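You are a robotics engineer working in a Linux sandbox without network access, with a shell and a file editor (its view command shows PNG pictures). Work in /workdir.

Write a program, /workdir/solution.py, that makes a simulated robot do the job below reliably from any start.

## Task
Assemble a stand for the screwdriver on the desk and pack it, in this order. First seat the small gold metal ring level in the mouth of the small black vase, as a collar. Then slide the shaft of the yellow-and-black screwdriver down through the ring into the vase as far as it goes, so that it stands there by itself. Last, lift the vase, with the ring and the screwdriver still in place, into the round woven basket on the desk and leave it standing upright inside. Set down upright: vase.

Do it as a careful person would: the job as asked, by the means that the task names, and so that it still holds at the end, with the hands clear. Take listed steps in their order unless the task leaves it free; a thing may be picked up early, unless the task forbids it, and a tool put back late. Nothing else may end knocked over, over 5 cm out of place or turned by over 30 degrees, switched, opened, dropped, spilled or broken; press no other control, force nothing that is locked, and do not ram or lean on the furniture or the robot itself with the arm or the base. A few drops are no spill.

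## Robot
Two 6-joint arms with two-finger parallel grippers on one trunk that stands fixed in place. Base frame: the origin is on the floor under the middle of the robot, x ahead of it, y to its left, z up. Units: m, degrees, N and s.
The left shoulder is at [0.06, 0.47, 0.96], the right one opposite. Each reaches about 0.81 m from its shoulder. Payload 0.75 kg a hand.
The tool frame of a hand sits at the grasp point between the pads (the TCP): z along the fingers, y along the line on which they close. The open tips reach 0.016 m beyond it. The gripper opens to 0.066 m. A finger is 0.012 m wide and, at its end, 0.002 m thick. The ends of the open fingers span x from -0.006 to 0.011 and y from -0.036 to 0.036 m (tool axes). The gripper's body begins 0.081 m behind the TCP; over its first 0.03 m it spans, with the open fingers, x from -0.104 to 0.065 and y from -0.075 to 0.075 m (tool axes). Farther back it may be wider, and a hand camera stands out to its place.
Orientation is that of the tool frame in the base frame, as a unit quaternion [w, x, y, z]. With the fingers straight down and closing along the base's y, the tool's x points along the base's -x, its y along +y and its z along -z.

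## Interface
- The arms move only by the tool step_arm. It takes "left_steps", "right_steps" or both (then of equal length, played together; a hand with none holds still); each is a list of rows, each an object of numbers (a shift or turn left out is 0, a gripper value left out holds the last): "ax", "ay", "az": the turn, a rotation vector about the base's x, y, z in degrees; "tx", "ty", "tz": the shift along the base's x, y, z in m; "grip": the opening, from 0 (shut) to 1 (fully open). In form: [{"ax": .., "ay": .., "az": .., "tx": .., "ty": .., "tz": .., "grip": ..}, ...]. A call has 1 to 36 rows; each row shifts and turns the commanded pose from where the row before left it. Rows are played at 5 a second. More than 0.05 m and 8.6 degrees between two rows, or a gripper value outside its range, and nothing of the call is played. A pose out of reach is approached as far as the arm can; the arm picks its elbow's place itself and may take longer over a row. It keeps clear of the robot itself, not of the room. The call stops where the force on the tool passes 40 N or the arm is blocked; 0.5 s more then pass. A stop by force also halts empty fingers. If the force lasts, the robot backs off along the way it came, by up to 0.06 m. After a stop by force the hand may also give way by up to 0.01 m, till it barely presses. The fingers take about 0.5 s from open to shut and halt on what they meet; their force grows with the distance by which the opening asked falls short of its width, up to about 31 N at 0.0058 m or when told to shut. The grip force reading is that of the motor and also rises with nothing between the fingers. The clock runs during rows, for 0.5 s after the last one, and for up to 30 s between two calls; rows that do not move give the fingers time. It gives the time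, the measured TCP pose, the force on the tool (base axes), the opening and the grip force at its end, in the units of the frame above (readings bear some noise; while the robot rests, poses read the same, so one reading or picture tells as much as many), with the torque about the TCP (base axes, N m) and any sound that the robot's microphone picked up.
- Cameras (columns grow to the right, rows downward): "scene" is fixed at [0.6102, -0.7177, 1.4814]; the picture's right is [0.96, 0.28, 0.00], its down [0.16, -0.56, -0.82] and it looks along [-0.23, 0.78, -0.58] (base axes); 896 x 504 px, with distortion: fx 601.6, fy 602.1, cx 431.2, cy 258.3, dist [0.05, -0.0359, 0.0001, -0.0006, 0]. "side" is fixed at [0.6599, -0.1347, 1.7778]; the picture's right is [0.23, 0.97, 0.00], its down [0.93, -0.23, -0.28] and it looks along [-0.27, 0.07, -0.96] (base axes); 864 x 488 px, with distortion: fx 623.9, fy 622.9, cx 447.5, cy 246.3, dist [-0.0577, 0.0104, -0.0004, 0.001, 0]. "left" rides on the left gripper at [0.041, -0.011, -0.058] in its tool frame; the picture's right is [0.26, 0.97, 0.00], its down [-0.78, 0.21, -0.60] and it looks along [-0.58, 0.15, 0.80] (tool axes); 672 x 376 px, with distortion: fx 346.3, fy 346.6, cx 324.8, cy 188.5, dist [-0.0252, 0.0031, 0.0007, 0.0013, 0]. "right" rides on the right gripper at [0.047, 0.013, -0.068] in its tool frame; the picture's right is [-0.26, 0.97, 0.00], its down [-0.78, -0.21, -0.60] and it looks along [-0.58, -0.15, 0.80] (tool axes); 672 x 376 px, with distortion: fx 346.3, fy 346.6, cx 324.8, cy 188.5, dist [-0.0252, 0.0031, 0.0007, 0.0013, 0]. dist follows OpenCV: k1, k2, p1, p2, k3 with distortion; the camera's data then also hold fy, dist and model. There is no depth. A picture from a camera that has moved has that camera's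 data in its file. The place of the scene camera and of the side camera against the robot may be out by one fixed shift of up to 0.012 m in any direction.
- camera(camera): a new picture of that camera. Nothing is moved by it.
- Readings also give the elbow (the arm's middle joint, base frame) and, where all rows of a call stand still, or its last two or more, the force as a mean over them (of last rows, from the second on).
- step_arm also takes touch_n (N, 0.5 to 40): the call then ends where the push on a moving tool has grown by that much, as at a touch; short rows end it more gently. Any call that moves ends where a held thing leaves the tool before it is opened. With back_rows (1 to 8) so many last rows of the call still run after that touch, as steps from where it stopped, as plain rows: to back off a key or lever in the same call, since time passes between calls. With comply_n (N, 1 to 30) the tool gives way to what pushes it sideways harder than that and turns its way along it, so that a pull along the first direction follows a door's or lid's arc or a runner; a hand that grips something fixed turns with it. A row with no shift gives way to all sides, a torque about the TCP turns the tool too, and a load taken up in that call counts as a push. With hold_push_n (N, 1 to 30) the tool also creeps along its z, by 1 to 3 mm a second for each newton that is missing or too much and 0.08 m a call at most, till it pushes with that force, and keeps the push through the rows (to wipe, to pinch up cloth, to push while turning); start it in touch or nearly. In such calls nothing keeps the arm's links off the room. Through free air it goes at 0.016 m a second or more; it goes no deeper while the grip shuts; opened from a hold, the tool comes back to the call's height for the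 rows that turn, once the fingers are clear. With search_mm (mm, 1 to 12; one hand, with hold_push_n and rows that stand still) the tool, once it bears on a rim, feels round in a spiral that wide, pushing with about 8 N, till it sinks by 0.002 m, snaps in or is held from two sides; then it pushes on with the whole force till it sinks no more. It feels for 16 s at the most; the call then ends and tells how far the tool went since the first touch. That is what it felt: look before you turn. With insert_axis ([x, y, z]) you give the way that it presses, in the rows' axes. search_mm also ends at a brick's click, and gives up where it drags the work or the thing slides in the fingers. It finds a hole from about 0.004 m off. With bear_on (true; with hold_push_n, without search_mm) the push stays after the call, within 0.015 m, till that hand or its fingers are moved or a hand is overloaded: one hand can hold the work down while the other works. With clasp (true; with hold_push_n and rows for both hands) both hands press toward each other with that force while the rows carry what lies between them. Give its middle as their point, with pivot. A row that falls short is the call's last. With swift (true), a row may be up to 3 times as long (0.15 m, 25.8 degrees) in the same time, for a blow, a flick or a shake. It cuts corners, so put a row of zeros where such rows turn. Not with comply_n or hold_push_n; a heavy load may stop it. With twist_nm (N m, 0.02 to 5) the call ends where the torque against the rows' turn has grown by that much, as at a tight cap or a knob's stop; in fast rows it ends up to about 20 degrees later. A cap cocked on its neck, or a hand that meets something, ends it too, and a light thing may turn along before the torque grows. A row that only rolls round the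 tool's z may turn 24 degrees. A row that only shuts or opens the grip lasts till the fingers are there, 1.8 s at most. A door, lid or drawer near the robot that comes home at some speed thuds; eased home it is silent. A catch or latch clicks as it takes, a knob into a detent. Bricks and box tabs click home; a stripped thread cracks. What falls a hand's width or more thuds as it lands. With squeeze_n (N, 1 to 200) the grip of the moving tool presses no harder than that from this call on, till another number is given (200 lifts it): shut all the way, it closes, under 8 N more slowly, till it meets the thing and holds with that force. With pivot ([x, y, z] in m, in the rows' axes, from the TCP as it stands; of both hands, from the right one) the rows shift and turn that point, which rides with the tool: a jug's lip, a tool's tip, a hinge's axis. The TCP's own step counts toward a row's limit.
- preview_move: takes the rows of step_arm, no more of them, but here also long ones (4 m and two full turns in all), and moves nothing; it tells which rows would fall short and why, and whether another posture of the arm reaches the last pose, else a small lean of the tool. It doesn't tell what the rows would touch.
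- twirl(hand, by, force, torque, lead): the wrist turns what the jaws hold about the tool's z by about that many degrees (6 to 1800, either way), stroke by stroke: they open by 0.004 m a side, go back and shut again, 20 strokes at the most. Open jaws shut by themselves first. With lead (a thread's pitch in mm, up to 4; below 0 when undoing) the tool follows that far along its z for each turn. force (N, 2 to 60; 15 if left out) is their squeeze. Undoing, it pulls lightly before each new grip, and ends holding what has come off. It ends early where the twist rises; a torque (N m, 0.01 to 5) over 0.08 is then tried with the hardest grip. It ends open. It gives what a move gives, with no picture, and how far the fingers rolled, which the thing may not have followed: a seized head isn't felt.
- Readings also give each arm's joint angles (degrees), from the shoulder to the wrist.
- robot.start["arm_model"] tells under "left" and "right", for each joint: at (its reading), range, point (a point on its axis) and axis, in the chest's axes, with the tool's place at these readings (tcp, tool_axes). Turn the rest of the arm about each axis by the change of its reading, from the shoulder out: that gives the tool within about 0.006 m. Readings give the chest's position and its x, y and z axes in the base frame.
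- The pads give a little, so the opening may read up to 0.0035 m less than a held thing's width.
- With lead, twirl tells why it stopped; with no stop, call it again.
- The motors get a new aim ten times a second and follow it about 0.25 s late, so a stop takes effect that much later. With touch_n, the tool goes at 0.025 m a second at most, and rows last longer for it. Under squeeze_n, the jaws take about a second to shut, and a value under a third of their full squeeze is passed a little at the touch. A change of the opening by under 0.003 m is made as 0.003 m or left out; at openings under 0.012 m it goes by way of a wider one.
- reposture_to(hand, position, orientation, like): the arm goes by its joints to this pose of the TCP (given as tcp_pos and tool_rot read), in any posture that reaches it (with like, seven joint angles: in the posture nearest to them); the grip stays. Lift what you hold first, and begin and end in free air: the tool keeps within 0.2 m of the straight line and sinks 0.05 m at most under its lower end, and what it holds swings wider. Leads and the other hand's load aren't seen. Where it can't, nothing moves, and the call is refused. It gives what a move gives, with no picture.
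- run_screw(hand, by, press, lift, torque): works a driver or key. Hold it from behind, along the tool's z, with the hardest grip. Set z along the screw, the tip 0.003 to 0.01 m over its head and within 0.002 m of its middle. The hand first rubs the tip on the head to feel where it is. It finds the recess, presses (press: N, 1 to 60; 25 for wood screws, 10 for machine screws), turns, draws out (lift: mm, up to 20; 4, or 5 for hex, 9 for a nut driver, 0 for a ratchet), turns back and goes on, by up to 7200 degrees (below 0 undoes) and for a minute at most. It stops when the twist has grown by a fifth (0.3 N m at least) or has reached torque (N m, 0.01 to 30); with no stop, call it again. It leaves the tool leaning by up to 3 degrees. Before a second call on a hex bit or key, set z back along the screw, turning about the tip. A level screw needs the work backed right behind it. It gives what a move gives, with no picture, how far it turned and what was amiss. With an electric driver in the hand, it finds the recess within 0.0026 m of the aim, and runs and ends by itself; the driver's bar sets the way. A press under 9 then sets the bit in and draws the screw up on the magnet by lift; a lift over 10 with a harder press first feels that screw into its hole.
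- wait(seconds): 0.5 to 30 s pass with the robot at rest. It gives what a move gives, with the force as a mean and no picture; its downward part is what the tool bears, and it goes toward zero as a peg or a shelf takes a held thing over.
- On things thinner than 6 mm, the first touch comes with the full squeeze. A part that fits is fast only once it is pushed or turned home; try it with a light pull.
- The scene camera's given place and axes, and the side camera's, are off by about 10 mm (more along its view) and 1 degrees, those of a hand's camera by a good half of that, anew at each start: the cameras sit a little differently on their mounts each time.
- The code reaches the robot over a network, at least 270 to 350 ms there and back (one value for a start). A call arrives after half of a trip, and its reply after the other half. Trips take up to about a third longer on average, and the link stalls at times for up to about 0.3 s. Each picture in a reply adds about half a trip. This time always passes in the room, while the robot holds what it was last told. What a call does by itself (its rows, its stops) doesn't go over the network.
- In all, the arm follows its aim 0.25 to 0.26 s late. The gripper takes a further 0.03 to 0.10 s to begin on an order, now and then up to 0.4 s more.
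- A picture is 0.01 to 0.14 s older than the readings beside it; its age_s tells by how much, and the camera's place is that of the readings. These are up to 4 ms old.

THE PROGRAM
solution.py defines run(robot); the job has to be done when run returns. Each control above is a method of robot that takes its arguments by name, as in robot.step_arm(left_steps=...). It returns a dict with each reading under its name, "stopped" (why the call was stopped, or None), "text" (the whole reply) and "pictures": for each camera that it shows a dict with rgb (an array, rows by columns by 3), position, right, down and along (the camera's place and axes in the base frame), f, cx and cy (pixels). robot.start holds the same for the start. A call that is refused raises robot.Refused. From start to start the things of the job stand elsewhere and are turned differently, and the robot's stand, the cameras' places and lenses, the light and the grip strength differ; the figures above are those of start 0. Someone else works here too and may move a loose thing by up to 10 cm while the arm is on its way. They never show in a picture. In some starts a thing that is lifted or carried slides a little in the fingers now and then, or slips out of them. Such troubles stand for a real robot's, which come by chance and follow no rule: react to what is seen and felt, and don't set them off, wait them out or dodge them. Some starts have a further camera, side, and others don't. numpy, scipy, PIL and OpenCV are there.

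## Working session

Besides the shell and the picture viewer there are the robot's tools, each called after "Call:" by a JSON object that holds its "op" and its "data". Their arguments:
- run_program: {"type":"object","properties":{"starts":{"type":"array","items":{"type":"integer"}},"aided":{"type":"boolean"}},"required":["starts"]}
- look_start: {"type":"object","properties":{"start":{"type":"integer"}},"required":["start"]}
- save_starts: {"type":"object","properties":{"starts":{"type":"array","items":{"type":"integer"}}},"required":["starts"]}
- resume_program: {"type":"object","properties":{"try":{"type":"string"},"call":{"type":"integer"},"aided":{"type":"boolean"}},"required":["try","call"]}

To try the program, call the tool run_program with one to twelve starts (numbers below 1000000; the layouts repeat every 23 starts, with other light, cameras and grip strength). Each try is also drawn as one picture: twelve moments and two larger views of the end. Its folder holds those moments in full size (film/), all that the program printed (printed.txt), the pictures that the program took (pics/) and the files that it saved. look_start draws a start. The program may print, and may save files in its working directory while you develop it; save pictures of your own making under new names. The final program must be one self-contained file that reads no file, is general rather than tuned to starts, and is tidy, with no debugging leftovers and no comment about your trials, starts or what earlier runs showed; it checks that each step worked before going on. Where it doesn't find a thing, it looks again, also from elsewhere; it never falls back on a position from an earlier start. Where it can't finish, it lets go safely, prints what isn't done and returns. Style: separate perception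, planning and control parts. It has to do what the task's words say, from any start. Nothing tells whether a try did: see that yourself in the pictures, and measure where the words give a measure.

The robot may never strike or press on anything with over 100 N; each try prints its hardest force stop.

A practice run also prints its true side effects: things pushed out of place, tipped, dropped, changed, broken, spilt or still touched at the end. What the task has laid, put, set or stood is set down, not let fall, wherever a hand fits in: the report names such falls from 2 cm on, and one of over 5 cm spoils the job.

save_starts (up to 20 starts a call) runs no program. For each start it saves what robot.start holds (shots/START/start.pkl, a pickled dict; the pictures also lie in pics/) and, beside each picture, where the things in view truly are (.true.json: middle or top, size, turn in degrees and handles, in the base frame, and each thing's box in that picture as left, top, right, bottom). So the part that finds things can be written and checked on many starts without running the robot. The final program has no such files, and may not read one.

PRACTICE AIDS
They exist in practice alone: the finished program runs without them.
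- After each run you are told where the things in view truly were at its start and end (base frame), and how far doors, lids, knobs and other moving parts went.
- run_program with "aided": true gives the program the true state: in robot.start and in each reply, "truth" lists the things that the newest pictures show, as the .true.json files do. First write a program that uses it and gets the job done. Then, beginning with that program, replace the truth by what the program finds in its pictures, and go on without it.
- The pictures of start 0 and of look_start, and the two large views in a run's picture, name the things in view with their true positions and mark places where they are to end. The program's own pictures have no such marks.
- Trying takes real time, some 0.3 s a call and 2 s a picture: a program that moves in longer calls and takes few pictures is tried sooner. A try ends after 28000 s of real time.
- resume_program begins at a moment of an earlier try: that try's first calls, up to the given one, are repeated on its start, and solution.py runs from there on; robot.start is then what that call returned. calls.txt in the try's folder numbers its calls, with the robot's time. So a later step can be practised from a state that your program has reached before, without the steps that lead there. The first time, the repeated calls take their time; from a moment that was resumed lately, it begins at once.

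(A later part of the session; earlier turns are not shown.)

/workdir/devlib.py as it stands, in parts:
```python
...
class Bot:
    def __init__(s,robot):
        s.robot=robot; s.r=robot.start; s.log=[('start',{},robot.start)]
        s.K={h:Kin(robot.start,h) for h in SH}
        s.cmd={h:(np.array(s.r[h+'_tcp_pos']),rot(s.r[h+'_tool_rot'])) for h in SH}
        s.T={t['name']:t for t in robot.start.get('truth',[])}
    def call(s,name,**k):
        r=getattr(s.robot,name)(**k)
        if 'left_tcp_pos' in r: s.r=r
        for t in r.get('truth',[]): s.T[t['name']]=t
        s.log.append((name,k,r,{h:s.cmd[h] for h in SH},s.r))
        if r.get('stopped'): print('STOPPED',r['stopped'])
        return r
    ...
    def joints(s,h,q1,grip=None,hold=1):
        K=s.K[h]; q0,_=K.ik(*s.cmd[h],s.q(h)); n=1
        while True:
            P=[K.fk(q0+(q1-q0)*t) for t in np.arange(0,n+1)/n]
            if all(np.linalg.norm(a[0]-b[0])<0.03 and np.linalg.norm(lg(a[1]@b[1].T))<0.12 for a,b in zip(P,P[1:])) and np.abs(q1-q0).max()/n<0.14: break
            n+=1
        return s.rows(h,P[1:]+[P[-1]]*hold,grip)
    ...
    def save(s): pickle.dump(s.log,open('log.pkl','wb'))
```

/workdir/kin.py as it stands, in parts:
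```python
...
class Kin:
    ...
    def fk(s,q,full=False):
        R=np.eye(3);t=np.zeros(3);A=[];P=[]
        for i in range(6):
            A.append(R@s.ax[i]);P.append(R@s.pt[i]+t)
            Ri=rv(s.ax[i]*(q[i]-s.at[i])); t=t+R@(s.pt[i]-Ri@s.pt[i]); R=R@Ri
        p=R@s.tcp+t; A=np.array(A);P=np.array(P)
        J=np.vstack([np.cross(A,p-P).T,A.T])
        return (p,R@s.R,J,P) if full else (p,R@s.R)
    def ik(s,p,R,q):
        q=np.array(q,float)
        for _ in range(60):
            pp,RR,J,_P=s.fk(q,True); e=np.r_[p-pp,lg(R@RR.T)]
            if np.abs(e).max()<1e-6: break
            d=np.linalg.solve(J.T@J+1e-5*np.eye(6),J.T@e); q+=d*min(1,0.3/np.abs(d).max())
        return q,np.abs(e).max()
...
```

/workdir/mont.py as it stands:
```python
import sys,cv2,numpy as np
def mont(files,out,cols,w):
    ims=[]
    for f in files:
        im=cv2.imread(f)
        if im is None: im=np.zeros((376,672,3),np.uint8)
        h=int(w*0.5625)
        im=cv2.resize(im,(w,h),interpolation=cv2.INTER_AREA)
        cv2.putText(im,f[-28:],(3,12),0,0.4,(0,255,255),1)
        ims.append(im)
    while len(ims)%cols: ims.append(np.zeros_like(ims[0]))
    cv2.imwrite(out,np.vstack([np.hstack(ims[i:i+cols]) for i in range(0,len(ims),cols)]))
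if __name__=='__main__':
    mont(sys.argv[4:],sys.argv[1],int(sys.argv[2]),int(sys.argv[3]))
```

View /workdir/v/a.png

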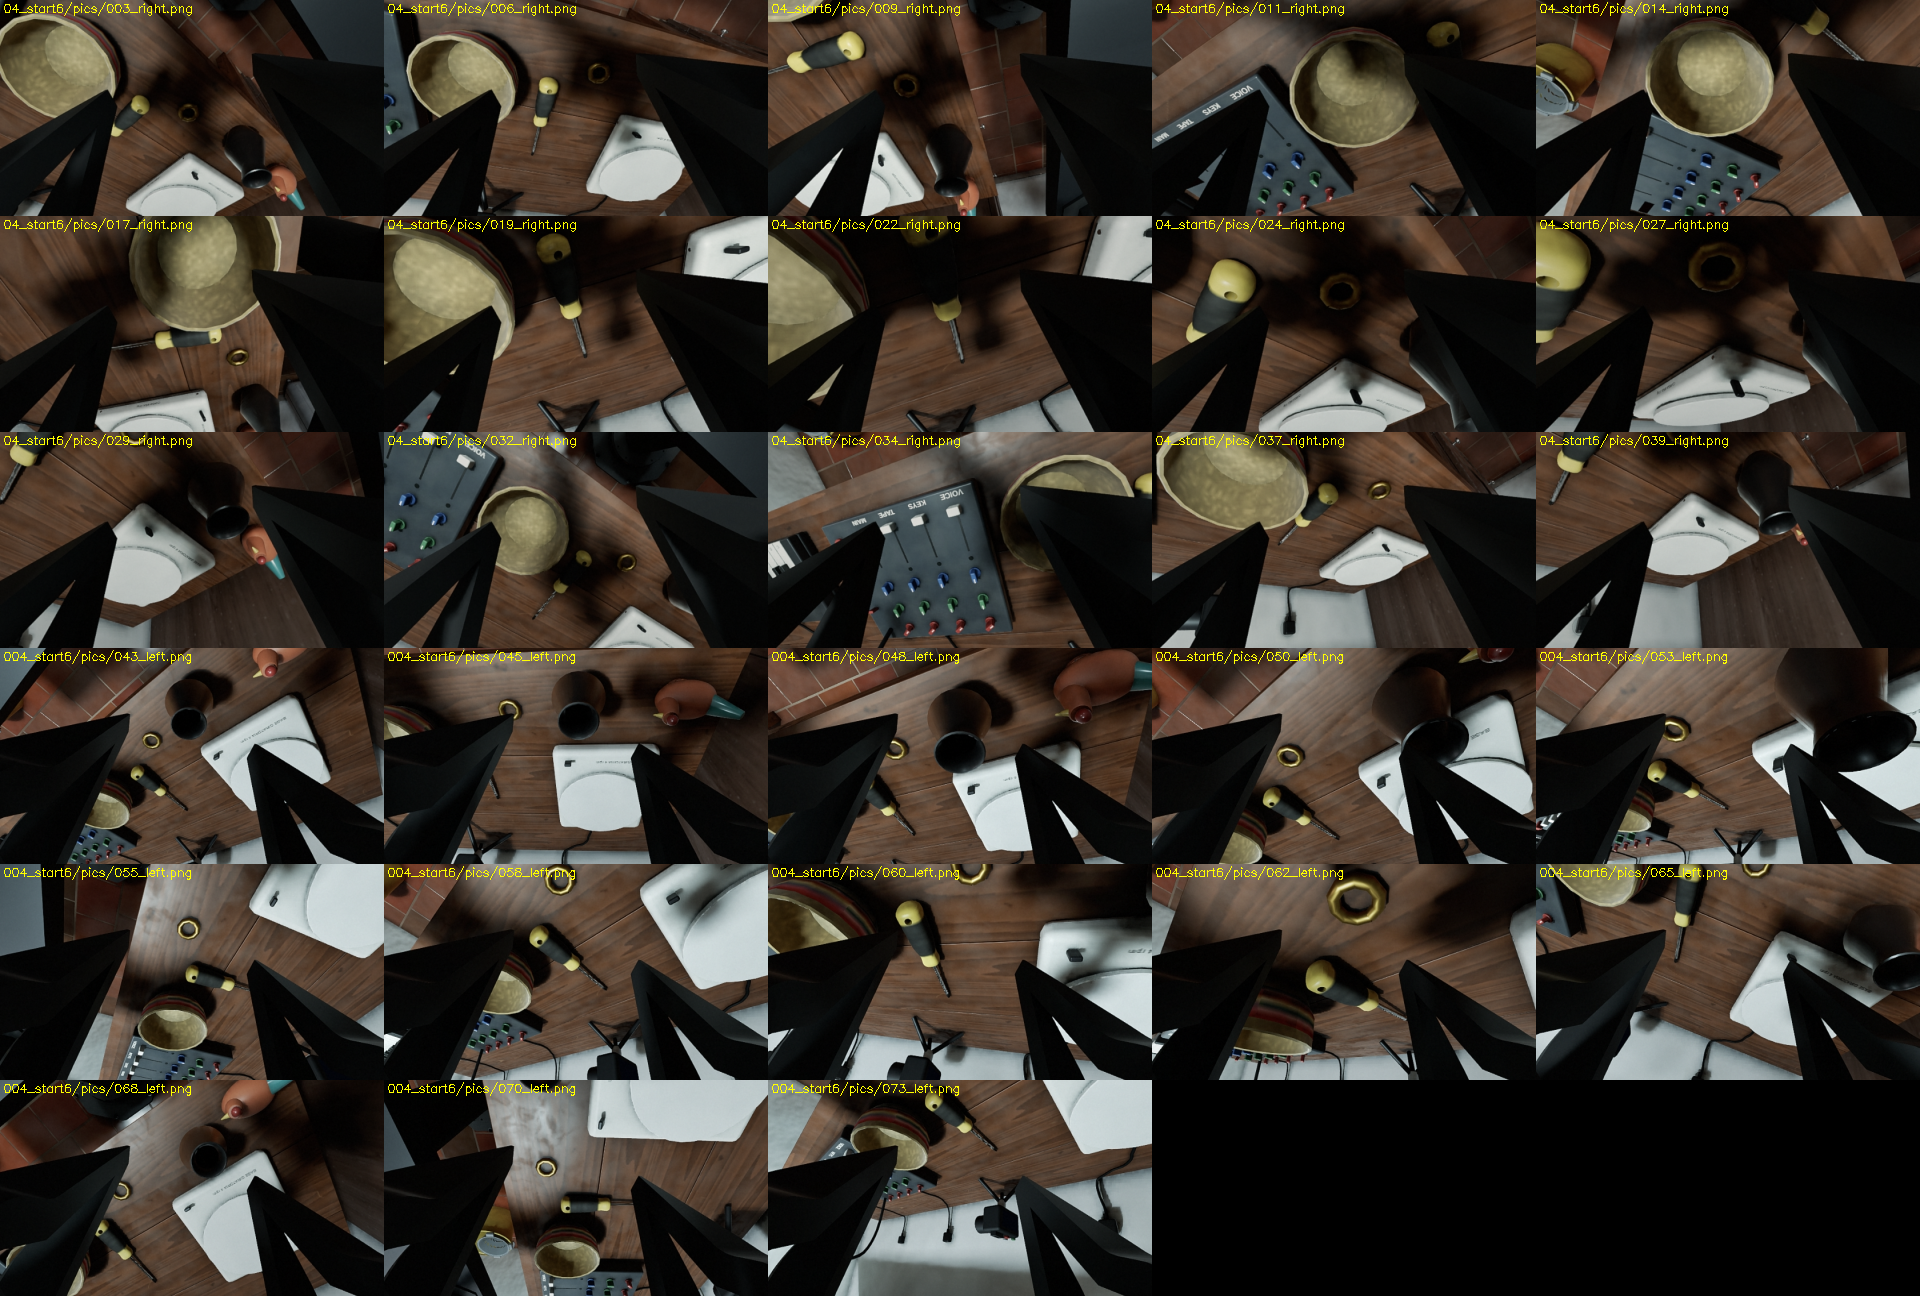

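```bash
cd /workdir; cat > sfm.py <<'E'
from kin import *
import pickle,cv2,sys
from scipy.optimize import least_squares
from scipy.sparse import lil_matrix
def camR(p): return Ro.from_matrix(np.array([p['right'],p['down'],p['along']]).T).as_matrix()
def KK(p): return np.array([[p['f'],0,p['cx']],[0,p['fy'],p['cy']],[0,0,1]])
def proj(p,X,R=None,c=None):
    R=camR(p) if R is None else R; c=p['position'] if c is None else c
    Y=(X-c)@R; z=np.maximum(Y[...,2],1e-3); x=Y[...,0]/z;y=Y[...,1]/z; r=np.minimum(x*x+y*y,3); k1,k2,p1,p2,_=p['dist']
    f=1+k1*r+k2*r*r
    return np.stack([p['f']*(x*f+2*p1*x*y+p2*(r+2*x*x))+p['cx'],p['fy']*(y*f+p1*(r+2*y*y)+2*p2*x*y)+p['cy']],-1)
def und(p,uv): return cv2.undistortPoints(np.array(uv,float).reshape(-1,1,2),KK(p),np.array(p['dist'],float)).reshape(-1,2)
def load(run):
    L=pickle.load(open(run+'/log.pkl','rb')); V=[]
    for c,p in L[0][2]['pictures'].items(): V.append((c,p,L[0][2]))
    for e in L[1:]:
        if e[0]=='camera': V.append((e[1]['camera'],e[2]['pictures'][e[1]['camera']],e[4]))
    return L,V
if __name__=='__main__':
    run=sys.argv[1]; L,V=load(run)
    masks={}
    for h in('left','right'):
        mx=np.percentile([cv2.GaussianBlur(p['rgb'][...,0],(0,0),1.5).astype(float)-0.8*cv2.GaussianBlur(p['rgb'][...,2],(0,0),1.5) for c,p,r in V if c==h],85,axis=0)
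        masks[h]=cv2.erode((mx>12).astype(np.uint8),np.ones((9,9)))
    sift=cv2.SIFT_create(3000,contrastThreshold=0.015,edgeThreshold=8)
    gx,gy=np.meshgrid(np.arange(0.2,0.85,0.001),np.arange(-0.6,0.45,0.001)); G=np.stack([gx,gy,0*gx+0.81],-1)
    F=[]
    for c,p,r in V:
        g=np.log(p['rgb'].astype(np.float32).mean(2)+12); g=g-cv2.GaussianBlur(g,(0,0),12); g=np.clip(128+250*g,0,255).astype(np.uint8)
        uv=proj(p,G).astype(np.float32); o=cv2.remap(g,uv,None,cv2.INTER_CUBIC,borderValue=128)
        m=masks.get(c,np.ones(g.shape,np.uint8)); m=cv2.erode(cv2.remap(m,uv,None,cv2.INTER_NEAREST),np.ones((7,7)))
        m[((G-p['position'])@p['along'])<0.02]=0
        k,d=sift.detectAndCompute(o,m); xy=np.array([a.pt for a in k]); X=np.c_[0.2+xy[:,0]*.001,-0.6+xy[:,1]*.001,0*xy[:,0]+.81]
        d=np.sqrt(d/d.sum(1,keepdims=True))
        F.append((X,proj(p,X),d,np.array([a.angle for a in k])))
    M=[]
    for i in range(len(V)):
        for j in range(i):
            D=2-2*F[i][2]@F[j][2].T; far=np.linalg.norm(F[i][0][:,None,:2]-F[j][0][None,:,:2],axis=2)>0.09
            far|=np.abs((F[i][3][:,None]-F[j][3][None]+180)%360-180)>25
            D[far]=4; o=np.argsort(D,1)[:,:2]; a=np.arange(len(D)); ok=(D[a,o[:,0]]<0.6*D[a,o[:,1]])&(D[a,o[:,0]]<0.25)&(D.argmin(0)[o[:,0]]==a)
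            a,b=a[ok],o[ok,0]
            if len(a)<12: continue
            H,inl=cv2.findHomography(F[i][0][a,:2]*1000,F[j][0][b,:2]*1000,cv2.RANSAC,1.5)
            if H is None or inl.sum()<12: continue
            inl=inl.ravel()>0; M.append((i,j,und(V[i][1],F[i][1][a[inl]]),und(V[j][1],F[j][1][b[inl]])))
    print(len(M),'pairs',[sum(len(m[2]) for m in M if i in m[:2]) for i in range(len(V))])
    pickle.dump(M,open(run+'/M.pkl','wb'))
E
python3 sfm.py runs/004_start2; python3 sfm.py runs/004_start6
```

```text
189 pairs [956, 116, 158, 1100, 212, 178, 196, 283, 131, 106, 262, 152, 16, 16, 276, 121, 140, 161, 256, 490, 376, 661, 611, 361, 344, 798, 734, 138, 673, 512, 187, 842, 1084, 1071]
308 pairs [1081, 600, 208, 665, 525, 759, 255, 327, 157, 382, 922, 554, 50, 20, 571, 510, 73, 454, 487, 569, 623, 894, 950, 750, 531, 925, 962, 87, 977, 815, 312, 1390, 1270, 667]
```

```bash
cd /workdir; cat > ba.py <<'E'
from sfm import *
run=sys.argv[1]; L,V=load(run); M=pickle.load(open(run+'/M.pkl','rb'))
I=np.concatenate([np.full(len(m[2]),m[0]) for m in M]);Jx=np.concatenate([np.full(len(m[2]),m[1]) for m in M])
A=np.vstack([m[2] for m in M]);B=np.vstack([m[3] for m in M]); A=np.c_[A,np.ones(len(A))];B=np.c_[B,np.ones(len(B))]
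R0=np.array([camR(v[1]) for v in V]);C0=np.array([v[1]['position'] for v in V]);n=len(V)
def poses(x):
    x=x.reshape(n,6); R=Ro.from_rotvec(x[:,:3]).as_matrix()@R0; C=C0+x[:,3:]
    for i,v in enumerate(V):
        if v[0] in('scene','side'):
            k=[a[0] for a in V].index(v[0]); R[i]=R[k];C[i]=C[k]
    return R,C
def tr(R,C,z):
    a=np.einsum('nij,nj->ni',R[I],A);b=np.einsum('nij,nj->ni',R[Jx],B)
    ta=(z-C[I,2])/a[:,2];tb=(z-C[Jx,2])/b[:,2]
    return ((C[I]+a*ta[:,None])-(C[Jx]+b*tb[:,None]))[:,:2]/np.hypot(ta,tb)[:,None]*400
pid=np.concatenate([np.full(len(m[2]),k) for k,m in enumerate(M)])
Z=np.full(len(A),0.8); x=np.zeros(n*6)
def res(x,W):
    R,C=poses(x); xx=x.reshape(n,6)
    return np.r_[(tr(R,C,Z)*W[:,None]).ravel(),(xx[:,:3]/0.06).ravel(),(xx[:,3:]/0.006).ravel()]
W=np.ones(len(A))*0.3
for it,sc in enumerate([5,3,2,1.5,1,1,1,1]):
    x=least_squares(res,x,args=(W,),max_nfev=3).x; R,C=poses(x)
    e=np.linalg.norm(tr(R,C,0.8),axis=1); W=1/(1+(e/sc)**2)
print('inl',(e<1.5).mean(),np.median(e))
pickle.dump((R,C),open(run+'/ba.pkl','wb'))
for i,(c,p,r) in enumerate(V):
    w=np.degrees(lg(R[i]@R0[i].T)); m=int(W[(I==i)|(Jx==i)].sum())
    if c in('left','right'):
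        Rt=rot(r[c+'_tool_rot']); tcp=np.array(r[c+'_tcp_pos']); t2=C[i]+R[i]@R0[i].T@(tcp-C0[i])
        print(i,c[0],m,'rot',w.round(1),'tool',(Rt.T@w).round(1),'dcam',(1000*(C[i]-C0[i])).round(0),'dtcp',(1000*(t2-tcp)).round(0),np.degrees(Q(r,c)).round(0))
    elif i<4: print(i,c,m,w.round(1),(1000*(C[i]-C0[i])).round(0))
E
python3 ba.py runs/004_start2; python3 ba.py runs/004_start6
```

```text
inl 0.9377460271176556 0.3646330739462152
0 scene 909 [-1.  -1.6 -0.6] [ -9.   8. -18.]
1 r 61 rot [-2.1 -3.6  3.7] tool [ 2.2 -3.6 -3.7] dcam [-9.  1. -1.] dtcp [-4.  2.  3.] [ 60.  16.  62.   0. 103.  60.]
2 l 99 rot [ 1.1 -2.4  0. ] tool [-1.1 -2.4 -0. ] dcam [-2.  2.  1.] dtcp [1. 3. 3.] [50.  7. 74.  0. 99. 50.]
3 side 1046 [-0.8 -0.9 -0.3] [ 1. -1.  2.]
4 r 149 rot [-2.1 -3.9  5. ] tool [ 4.5 -0.3 -4.8] dcam [ 3. -3.  3.] dtcp [ 5. -2.  4.] [56. 13. 76.  1. 92. -0.]
5 r 116 rot [-2.4 -3.9  4.4] tool [ 3.9 -2.3 -4.4] dcam [-3. -3. -1.] dtcp [ 1. -2.  1.] [57. 24. 58.  1. 98. 30.]
6 r 133 rot [-2.  -3.9  5. ] tool [ 4.   1.9 -5. ] dcam [6. 1. 6.] dtcp [6. 0. 6.] [ 57.  24.  67.   1.  89. -30.]
7 r 146 rot [-2.8 -3.5  5.4] tool [ 1.8 -4.2 -5.4] dcam [-7. -6. -8.] dtcp [-1. -5. -4.] [44. 15. 83.  0. 83. 60.]
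8 r 83 rot [-2.8 -2.9  4.8] tool [-0.1 -4.  -4.8] dcam [-13.   1.  -2.] dtcp [-6. -0.  1.] [44. 29. 59. -1. 92. 90.]
9 r 77 rot [-3.2 -3.1  5.2] tool [ 3.   3.6 -4.9] dcam [5. 1. 8.] dtcp [ 5. -2.  6.] [ 31.  27.  65.   1.  91. -60.]
10 r 174 rot [-3.4 -3.7  5.1] tool [ 2.7 -3.1 -5.9] dcam [-8. -3. -2.] dtcp [-4. -2.  2.] [48. 30. 68.  0. 72. 50.]
11 r 101 rot [-3.7 -3.9  5.6] tool [ 2.5 -2.6 -6.9] dcam [-8. -6. -2.] dtcp [-4. -4.  2.] [46. 33. 74.  0. 58. 45.]
12 r 6 rot [ 0.1  0.1 -0.2] tool [-0.1 -0.   0.2] dcam [-0. -2. -3.] dtcp [ 0. -2. -3.] [54. 33. 74.  1. 64. -1.]
13 r 6 rot [-2.2  0.9  0. ] tool [ 0.5  2.4 -0.2] dcam [0. 2. 4.] dtcp [-1. -0.  1.] [54. 36. 77.  2. 47. -1.]
14 r 203 rot [-2.2 -4.5  3.6] tool [ 4.3 -0.2 -4.4] dcam [ 1. -3.  2.] dtcp [ 3. -2.  3.] [59. 46. 27.  1. 98. -0.]
15 r 68 rot [-1.7 -1.8  4.6] tool [ 3.7  0.2 -3.7] dcam [ 6. -5.  8.] dtcp [ 8. -5.  9.] [ 47.  25.  50.   1. 121.  -0.]
16 r 58 rot [-1.9 -0.2  6.3] tool [ 3.1 -1.4 -5.6] dcam [  3. -17.  14.] dtcp [  7. -16.  15.] [ 33.  13.  77.   0. 106.  39.]
17 r 114 rot [-3.8 -4.9  5.3] tool [ 3.5 -0.3 -7.3] dcam [ 1. -5.  2.] dtcp [ 0. -3.  3.] [ 48.  -6. 112.   2.  50.  -2.]
18 r 177 rot [-3.  -5.4  4.8] tool [ 3.6 -0.2 -7. ] dcam [ 2. -5.  2.] dtcp [ 1. -3.  4.] [58. 17. 81.  2. 56. -1.]
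19 l 362 rot [ 0.6 -1.9 -0.2] tool [-1.8 -0.8  0.3] dcam [5. 5. 1.] dtcp [7. 5. 2.] [48.  5. 79.  1. 96. -0.]
20 l 271 rot [ 0.8 -2.5 -0.3] tool [-1.3 -2.3  0.3] dcam [-1.  4. -1.] dtcp [1. 5. 1.] [52. 13. 75.  0. 92. 40.]
21 l 493 rot [ 0.6 -2.2 -0.7] tool [-1.7 -1.6  0.6] dcam [ 2.  6. -0.] dtcp [5. 6. 2.] [51. 12. 88.  1. 82. 20.]
22 l 447 rot [ 0.6 -1.8 -0.7] tool [-1.8 -0.8  0.7] dcam [4. 4. 1.] dtcp [6. 4. 2.] [47. 15. 88.  1. 76. -1.]
23 l 256 rot [ 0.4 -1.7 -1. ] tool [-1.3 -0.8  1.3] dcam [4. 5. 0.] dtcp [5. 5. 1.] [47. 13. 99.  1. 54. -1.]
24 l 260 rot [ 0.7 -1.5 -0.1] tool [-1.6  0.4  0.1] dcam [7. 0. 2.] dtcp [8. 1. 2.] [ 49.  26.  54.   1. 100. -30.]
25 l 598 rot [ 0.5 -1.9 -0.4] tool [-1.7 -0.8  0.8] dcam [ 3.  4. -1.] dtcp [5. 4. 1.] [51. 27. 63.  1. 80. -1.]
26 l 540 rot [ 0.5 -2.1 -0.7] tool [-1.  -1.7  1.2] dcam [-1.  5. -3.] dtcp [ 1.  5. -1.] [52. 31. 67.  1. 67. 29.]
27 l 83 rot [ 0.3 -1.6 -1.1] tool [-1.  -0.7  1.5] dcam [ 3.  5. -0.] dtcp [3. 4. 1.] [53. 34. 78.  1. 48. -1.]
28 l 509 rot [ 0.8 -2.4 -0.2] tool [-0.4 -2.4  0.7] dcam [-6.  3. -3.] dtcp [-3.  4. -0.] [53. 34. 48.  0. 86. 60.]
29 l 397 rot [ 0.9 -2.2  0.1] tool [-2.  -1.  -0.8] dcam [2. 1. 1.] dtcp [5. 3. 2.] [ 43.  30.  44.   1. 124.   0.]
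30 l 134 rot [ 0.9 -1.3  0.2] tool [-1.1  1.1 -0.2] dcam [ 7. -3.  2.] dtcp [ 8. -2.  2.] [ 39.  34.  42.   1. 106. -60.]
31 l 633 rot [ 0.3 -1.7 -0.8] tool [-1.  -0.8  1.5] dcam [ 3.  5. -2.] dtcp [ 3.  4. -0.] [51.  9. 87.  2. 55. -2.]
inl 0.9497096742446609 0.368506732795972
0 scene 1023 [-0.1  0.3 -0.5] [-16.   3. -12.]
1 r 446 rot [0.6 1.5 1.7] tool [-0.6  1.5 -1.8] dcam [ 6. -2. -2.] dtcp [ 4.  0. -3.] [ 61.  21.  54.   0. 106.  61.]
2 l 168 rot [-1.7 -1.5 -4.7] tool [ 1.7 -1.6  4.7] dcam [-8. -4.  4.] dtcp [ -5. -10.   5.] [ 50.   6.  70.   0. 104.  50.]
3 side 620 [ 0.3 -0.4 -1. ] [-2.  1. -1.]
4 r 375 rot [0.6 1.7 1.4] tool [-1.7  0.4 -1.5] dcam [ 3. -0. -1.] dtcp [-0.  1. -2.] [56. 13. 76.  1. 92. -0.]
5 r 591 rot [0.7 1.6 1.7] tool [-1.4  1.1 -1.6] dcam [ 5. -2. -1.] dtcp [ 3.  1. -2.] [57. 24. 58.  1. 98. 29.]
6 r 171 rot [0.5 1.7 1.5] tool [-1.7 -0.3 -1.5] dcam [ 3. -0. -2.] dtcp [-0.  0. -2.] [ 56.  24.  66.   1.  90. -30.]
7 r 196 rot [1.2 1.4 1.3] tool [-0.7  1.6 -1.3] dcam [ 5. -4. -2.] dtcp [ 4. -1. -3.] [44. 15. 82.  0. 83. 59.]
8 r 73 rot [0.9 1.2 1.4] tool [ 0.2  1.5 -1.4] dcam [ 7. -5. -4.] dtcp [ 6. -3. -5.] [44. 29. 60. -1. 91. 90.]
9 r 284 rot [1.1 1.5 1.5] tool [-1.5 -1.  -1.6] dcam [ 2. -3. -3.] dtcp [-1. -2. -2.] [ 31.  28.  64.   1.  91. -61.]
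10 r 711 rot [0.7 1.1 1.3] tool [-0.8  1.2 -1. ] dcam [ 7. -2. -2.] dtcp [ 6. -1. -3.] [48. 30. 68.  0. 72. 49.]
11 r 425 rot [0.5 0.9 1.1] tool [-0.6  1.1 -0.8] dcam [ 8. -2. -2.] dtcp [ 7. -1. -3.] [45. 33. 73.  0. 58. 44.]
12 r 27 rot [0.4 0.8 1.1] tool [-1.   0.1 -0.9] dcam [ 4.  1. -4.] dtcp [ 3.  2. -4.] [54. 33. 73.  1. 64. -1.]
13 r 8 rot [-1.7  2.2  1.7] tool [-1.3  2.7 -1.2] dcam [11.  2.  5.] dtcp [8. 2. 2.] [54. 35. 78.  2. 47. -2.]
14 r 435 rot [0.3 1.2 2. ] tool [-1.5  0.4 -1.7] dcam [ 6. -1. -1.] dtcp [ 4.  1. -2.] [ 59.  48.  22.   1. 100.  -1.]
15 r 370 rot [1.2 2.1 1.6] tool [-1.8  0.6 -2.2] dcam [ 3. -3. -1.] dtcp [ 0. -1. -1.] [ 46.  25.  50.   1. 121.  -0.]
16 r 27 rot [1.8 1.5 1.3] tool [-1.3  1.4 -2. ] dcam [ 2. -4. -2.] dtcp [ 0. -1. -4.] [ 32.  13.  77.   0. 106.  39.]
17 r 326 rot [0.1 0.8 1. ] tool [-1.   0.5 -0.6] dcam [ 3.  1. -1.] dtcp [ 2.  2. -1.] [ 48.  -6. 112.   1.  50.  -1.]
18 r 358 rot [-0.   0.8  1.1] tool [-1.1  0.5 -0.7] dcam [ 5.  1. -0.] dtcp [ 4.  2. -1.] [57. 18. 81.  2. 56. -2.]
19 l 457 rot [-1.5 -1.2 -4.8] tool [ 0.1 -1.9  4.8] dcam [-3.  4.  3.] dtcp [-4. -2.  5.] [48.  5. 80.  0. 95.  0.]
20 l 493 rot [-1.8 -1.4 -4.7] tool [ 1.4 -1.8  4.7] dcam [-8. -2.  3.] dtcp [-6. -8.  5.] [52. 13. 75.  0. 92. 39.]
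21 l 713 rot [-1.7 -1.2 -4.8] tool [ 0.8 -1.9  4.8] dcam [-6.  1.  3.] dtcp [-6. -5.  5.] [50. 12. 88.  0. 82. 20.]
22 l 740 rot [-1.5 -1.2 -4.8] tool [ 0.1 -1.9  4.8] dcam [-4.  3.  3.] dtcp [-5. -2.  4.] [47. 15. 88.  1. 76. -0.]
23 l 582 rot [-0.9 -2.  -4.8] tool [ 0.3 -1.9  4.9] dcam [-4.  4.  2.] dtcp [-6. -1.  4.] [47. 13. 99.  1. 54. -1.]
24 l 402 rot [-1.4 -1.1 -4.8] tool [-0.8 -1.4  4.8] dcam [0. 4. 3.] dtcp [-2.  1.  5.] [ 50.  27.  54.   1. 100. -30.]
25 l 730 rot [-1.1 -1.7 -4.8] tool [ 0.2 -1.9  4.9] dcam [-5.  3.  3.] dtcp [-7. -2.  5.] [51. 27. 63.  1. 80. -1.]
26 l 739 rot [-1.1 -2.2 -4.8] tool [ 1.4 -1.8  4.9] dcam [-8.  0.  2.] dtcp [-8. -6.  5.] [52. 30. 68.  1. 66. 29.]
27 l 58 rot [-0.9 -2.1 -4.8] tool [ 0.6 -1.9  4.9] dcam [-4.  4.  1.] dtcp [-7. -1.  4.] [53. 34. 79.  1. 47. -1.]
28 l 767 rot [-1.3 -2.3 -4.8] tool [ 2.1 -1.1  4.9] dcam [-9. -4.  4.] dtcp [ -7. -11.   7.] [53. 33. 49.  0. 85. 60.]
29 l 649 rot [-2.3 -0.5 -4.4] tool [-0.  -1.9  4.6] dcam [-3.  1.  5.] dtcp [-3. -4.  6.] [ 43.  30.  44.   1. 124.   0.]
30 l 234 rot [-0.9 -1.4 -4.7] tool [-1.6 -0.5  4.7] dcam [4. 3. 4.] dtcp [1. 1. 5.] [ 39.  34.  42.   1. 106. -60.]
31 l 1118 rot [-0.4 -2.7 -4.5] tool [ 0.4 -1.9  4.9] dcam [-5.  3.  1.] dtcp [-7. -1.  3.] [51.  9. 88.  1. 55. -1.]
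```

```bash
cd /workdir; cat > fit1.py <<'E'
from sfm import *
for run in sys.argv[1:]:
  L,V=load(run); R,C=pickle.load(open(run+'/ba.pkl','rb')); M=pickle.load(open(run+'/M.pkl','rb'))
  for h in('left','right'):
    K=Kin(L[0][2],h); ids=[i for i,v in enumerate(V) if v[0]==h and sum(len(m[2]) for m in M if i in m[:2])>135]
    D=[]
    for i in ids:
        c,p,r=V[i]; q=Q(r,h); tcp,Rt,J,P=K.fk(q,True); D.append((q,tcp,Rt,J,p['position'],camR(p),R[i],C[i],P))
    def res(x,mode):
        o=[]
        for q,tcp,Rt,J,c0,R0,Rr,Cc,P in D:
            w=J[3:]@x[:6]; dp=J[:3]@x[:6]
            if mode>=1: dp=J[:3]@x[12:18]
            if mode==2: dp=x[12:15]
            if mode==3: dp=J[:3]@x[:6]*x[12]+x[13:16]
            if mode==4: dp=J[:3]@x[:6]+x[13:16]
            E=rv(w); Rm=E@rv(Rt@x[6:9])@R0; cm=tcp+dp+E@(c0-tcp+Rt@x[9:12])
            o+=[np.degrees(lg(Rr@Rm.T))/0.1,(Cc-cm)/0.0005]
        return np.r_[np.concatenate(o),x[:6]/0.1,x[6:9]/0.012,x[9:12]/0.01,x[12:]/(0.1 if mode!=3 else np.array([3,.1,.1,.1,.1,.1]))]
    for mode in range(5):
        s=least_squares(res,np.zeros(18),args=(mode,),loss='soft_l1',f_scale=2); e=s.fun[:-18].reshape(-1,2,3); x=s.x
        print(run[-1],h[0],mode,'rms deg %.2f mm %.2f'%(np.sqrt((e[:,0]**2).mean())*.1,np.sqrt((e[:,1]**2).mean())*.5),np.degrees(x[:6]).round(1),np.degrees(x[6:9]).round(1),(1000*x[9:12]).round(1),x[12:].round(3))
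E
python3 fit1.py runs/004_start2 runs/004_start6
```

```text
2 l 0 rms deg 0.10 mm 0.67 [ 0.9  0.5 -0.2 -2.1 -0.5  0.6] [ 0.2 -0.6 -0. ] [ 2.9  7.6 -3.8] [0. 0. 0. 0. 0. 0.]
2 l 1 rms deg 0.09 mm 0.63 [ 1.3  0.1  0.1 -2.1 -0.5  0.9] [ 0.2 -0.6 -0. ] [ 2.8  7.5 -3.9] [ 0.013  0.009 -0.005 -0.029 -0.007 -0.   ]
2 l 2 rms deg 0.09 mm 0.86 [ 1.1  0.3  0.3 -2.1 -0.8  0.7] [ 0.2 -0.6 -0. ] [ 2.9  7.2 -5.1] [ 0.002 -0.003 -0.004  0.     0.     0.   ]
2 l 3 rms deg 0.09 mm 0.60 [ 1.2  0.3 -0.2 -2.1 -0.3  0.8] [ 0.2 -0.6 -0.1] [ 3.2  7.3 -4.9] [ 0.678  0.002 -0.    -0.003  0.     0.   ]
2 l 4 rms deg 0.10 mm 0.64 [ 1.   0.1 -0.1 -2.1 -0.2  0.6] [ 0.2 -0.6 -0.1] [ 3.3  7.4 -5.1] [ 0.     0.002 -0.001 -0.004  0.     0.   ]
2 r 0 rms deg 0.49 mm 3.92 [ 1.6  0.3  0.2 -4.  -0.8 -3.3] [ 0.6 -0.  -0. ] [ 1.9 -4.3 -6.6] [0. 0. 0. 0. 0. 0.]
2 r 1 rms deg 0.41 mm 3.77 [-0.3 -0.3 -0.3 -3.9  0.2 -5.1] [ 0.4  0.1 -0.1] [ 1.4 -5.2 -6.2] [ 0.022  0.006 -0.002 -0.05  -0.005  0.   ]
2 r 2 rms deg 0.41 mm 4.26 [-0.6 -0.6 -0.6 -3.8  0.9 -5.4] [ 0.4  0.1 -0.1] [ 1.4 -4.4 -6.3] [-0.     0.002 -0.003  0.     0.     0.   ]
2 r 3 rms deg 0.43 mm 3.85 [ 0.5  0.4 -0.6 -4.  -0.2 -4.3] [ 0.5  0.1 -0.2] [ 2.1 -3.9 -6.3] [ 1.303 -0.011  0.005 -0.002  0.     0.   ]
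2 r 4 rms deg 0.43 mm 3.93 [ 0.4  0.6 -0.6 -4.  -0.3 -4.3] [ 0.5  0.1 -0.1] [ 2.1 -3.9 -6.3] [-0.    -0.009  0.004 -0.001  0.     0.   ]
6 l 0 rms deg 0.06 mm 0.34 [ 0.5 -0.1  0.3 -0.4 -2.2 -4.2] [0.5 0.1 0.1] [ 7.4 -3.  -5.8] [0. 0. 0. 0. 0. 0.]
6 l 1 rms deg 0.05 mm 0.33 [ 0.7 -0.2 -0.2 -0.4 -1.7 -3.9] [0.5 0.1 0.2] [ 7.5 -3.1 -5.8] [ 0.01  -0.001  0.004 -0.011 -0.037 -0.   ]
6 l 2 rms deg 0.05 mm 0.85 [ 0.7 -0.3 -0.3 -0.4 -1.5 -4. ] [0.5 0.  0.1] [ 7.4 -3.  -6.3] [ 0.002 -0.007 -0.001  0.     0.     0.   ]
6 l 3 rms deg 0.05 mm 0.29 [ 0.8 -0.2  0.4 -0.4 -2.2 -3.9] [0.5 0.1 0.2] [ 7.5 -3.3 -5.3] [0.847 0.002 0.    0.001 0.    0.   ]
6 l 4 rms deg 0.05 mm 0.31 [ 0.7 -0.2  0.4 -0.4 -2.1 -3.9] [0.5 0.1 0.2] [ 7.6 -3.3 -5.4] [-0.     0.002  0.001  0.     0.     0.   ]
6 r 0 rms deg 0.05 mm 0.71 [-1.1  0.2 -0.4  1.4  0.7 -2.5] [-0.3  0.1 -0. ] [-2.4  2.5  3.3] [0. 0. 0. 0. 0. 0.]
6 r 1 rms deg 0.05 mm 0.71 [-1.2 -0.8 -0.8  1.4  2.1 -2.5] [-0.3  0.1 -0.1] [-2.3  2.3  3.7] [-0.019 -0.    -0.004  0.028  0.007  0.   ]
6 r 2 rms deg 0.05 mm 0.96 [-1.  -0.7 -0.7  1.4  2.  -2.4] [-0.3  0.1 -0. ] [-2.5  2.3  5.4] [ 0.002 -0.003  0.003  0.     0.     0.   ]
6 r 3 rms deg 0.05 mm 0.67 [-1.   0.2  0.   1.4  0.2 -2.4] [-0.3  0.1 -0.1] [-2.2  2.4  5.8] [ 0.959  0.    -0.     0.005  0.     0.   ]
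6 r 4 rms deg 0.05 mm 0.67 [-1.   0.2  0.   1.4  0.2 -2.4] [-0.3  0.1 -0.1] [-2.2  2.4  5.9] [-0.     0.    -0.     0.005  0.     0.   ]
```

```bash
cd /workdir
cat > solution.py <<'E'
import sys; sys.path.insert(0,'/workdir')
from devlib import *
def run(robot):
    b=Bot(robot); rng=np.random.default_rng(0); D=[]
    def sync(h,q):
        p,R=b.K[h].fk(q); qq=Ro.from_matrix(R).as_quat(); b.cmd[h]=(p,R)
        r=b.call('reposture_to',hand=h,position=list(map(float,p)),orientation=[float(x) for x in (qq[3],*qq[:3])],like=[float(x) for x in np.degrees(np.insert(q,2,0))])
        return r
    for h,q0s in (('right',[[45,15,72,0,80,0],[50,35,35,0,70,30],[40,20,55,70,40,70]]),('left',[[40,5,80,0,70,0]])):
        r=sync(h,b.q(h)); print(r['time_s'],np.degrees(b.q(h)-b.K[h].ik(*b.cmd[h],b.q(h))[0]))
        for q0 in q0s:
            q0=np.radians(q0); q=q0.copy(); b.joints(h,q,hold=2); D.append((h,q.copy(),b.r))
            for i in range(14):
                q=q0+np.radians(rng.uniform(-1,1,6)*([3,3,4,4,4,4] if i<10 else [.7,1.5,1.5,1,1,1])); b.joints(h,q,hold=i%2*2); D.append((h,q.copy(),b.r))
                if i%5==4: b.call('wait',seconds=3); D.append((h,q.copy(),b.r))
        if h=='right': b.joints(h,np.radians([30,0,80,0,90,0]))
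    pickle.dump(D,open('D.pkl','wb')); b.save()
E
```

```text
(no output)
```

Call:
{"op": "run_program", "data": {"starts": [3]}}

```text
start 3: the program ran to its end; ended at 134 s after 71 calls; force stops 0; side effects: none; picture: runs/005_start3/film.png
truly, at the start (base frame, m): throwing ring middle [0.4, 0.01, 0.805], turned 0.0 degrees; clay vase middle [0.37, 0.13, 0.855], turned 0.0 degrees; cross screwdriver middle [0.53, -0.07, 0.815], turned 0.0 degrees; coiled basket middle [0.425, -0.191, 0.835], turned -90.0 degrees; clay hen middle [0.38, 0.29, 0.848], turned -90.0 degrees; display turntable switch middle [0.486, 0.11, 0.846], turned to -0.0 degrees (shut 0.0, open 36.0); voice fader middle [0.402, -0.32, 0.85], slid to 0.0 (shut 0.0, open 0.064); keys fader middle [0.402, -0.376, 0.85], slid to 0.0 (shut 0.0, open 0.064); voice bass knob middle [0.51, -0.32, 0.85], turned to 130.0 degrees (shut 0.0, open 260.0); display turntable plate middle [0.61, 0.18, 0.841], turned to 0.0 degrees (shut 0.0, open 360.0); display turntable middle [0.59, 0.18, 0.817], turned -90.0 degrees; voice treble knob middle [0.562, -0.32, 0.85], turned to 130.0 degrees (shut 0.0, open 260.0); tape fader middle [0.402, -0.432, 0.85], slid to 0.0 (shut 0.0, open 0.064); keys bass knob middle [0.51, -0.376, 0.85], turned to 130.0 degrees (shut 0.0, open 260.0)
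truly, at the end (base frame, m): throwing ring middle [0.4, 0.01, 0.805], turned 0.0 degrees; clay vase middle [0.37, 0.13, 0.855], turned 0.0 degrees; cross screwdriver middle [0.53, -0.07, 0.815], turned 0.0 degrees; coiled basket middle [0.425, -0.191, 0.835], turned -90.0 degrees; display turntable switch middle [0.486, 0.11, 0.846], turned to -0.0 degrees (shut 0.0, open 36.0); voice fader middle [0.402, -0.32, 0.85], slid to 0.0 (shut 0.0, open 0.064); keys fader middle [0.402, -0.376, 0.85], slid to 0.0 (shut 0.0, open 0.064); voice bass knob middle [0.51, -0.32, 0.85], turned to 130.0 degrees (shut 0.0, open 260.0); clay hen middle [0.38, 0.29, 0.848], turned -90.0 degrees; keys bass knob middle [0.51, -0.376, 0.85], turned to 130.0 degrees (shut 0.0, open 260.0); tape fader middle [0.402, -0.432, 0.85], slid to 0.0 (shut 0.0, open 0.064); voice treble knob middle [0.562, -0.32, 0.85], turned to 130.0 degrees (shut 0.0, open 260.0); display turntable plate middle [0.61, 0.18, 0.841], turned to 0.0 degrees (shut 0.0, open 360.0); display turntable middle [0.59, 0.18, 0.817], turned -90.0 degrees; keys treble knob middle [0.562, -0.376, 0.85], turned to 130.0 degrees (shut 0.0, open 260.0); tape bass knob middle [0.51, -0.432, 0.85], turned to 130.0 degrees (shut 0.0, open 260.0)
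truly, parts that move: display turntable switch turns from 0 (shut) to 36 (open) degrees: -0 at the start, -0 to -0 on the way, -0 at the end; voice fader slides from 0 (shut) to 64 (open) mm: 0 at the start, 0 to 0 on the way, 0 at the end; keys fader slides from 0 (shut) to 64 (open) mm: 0 at the start, 0 to 0 on the way, 0 at the end; voice bass knob turns from 0 (shut) to 260 (open) degrees: 130 at the start, 130 to 130 on the way, 130 at the end; display turntable plate turns from 0 (shut) to 360 (open) degrees: 0 at the start, 0 to 0 on the way, 0 at the end; voice treble knob turns from 0 (shut) to 260 (open) degrees: 130 at the start, 130 to 130 on the way, 130 at the end; tape fader slides from 0 (shut) to 64 (open) mm: 0 at the start, 0 to 0 on the way, 0 at the end; keys bass knob turns from 0 (shut) to 260 (open) degrees: 130 at the start, 130 to 130 on the way, 130 at the end
1.0 [ 0.   0.1  0.2  0.  -0.3  0. ]
103.6 [-0.   0.2 -0.  -0.   0.  -0. ]
```

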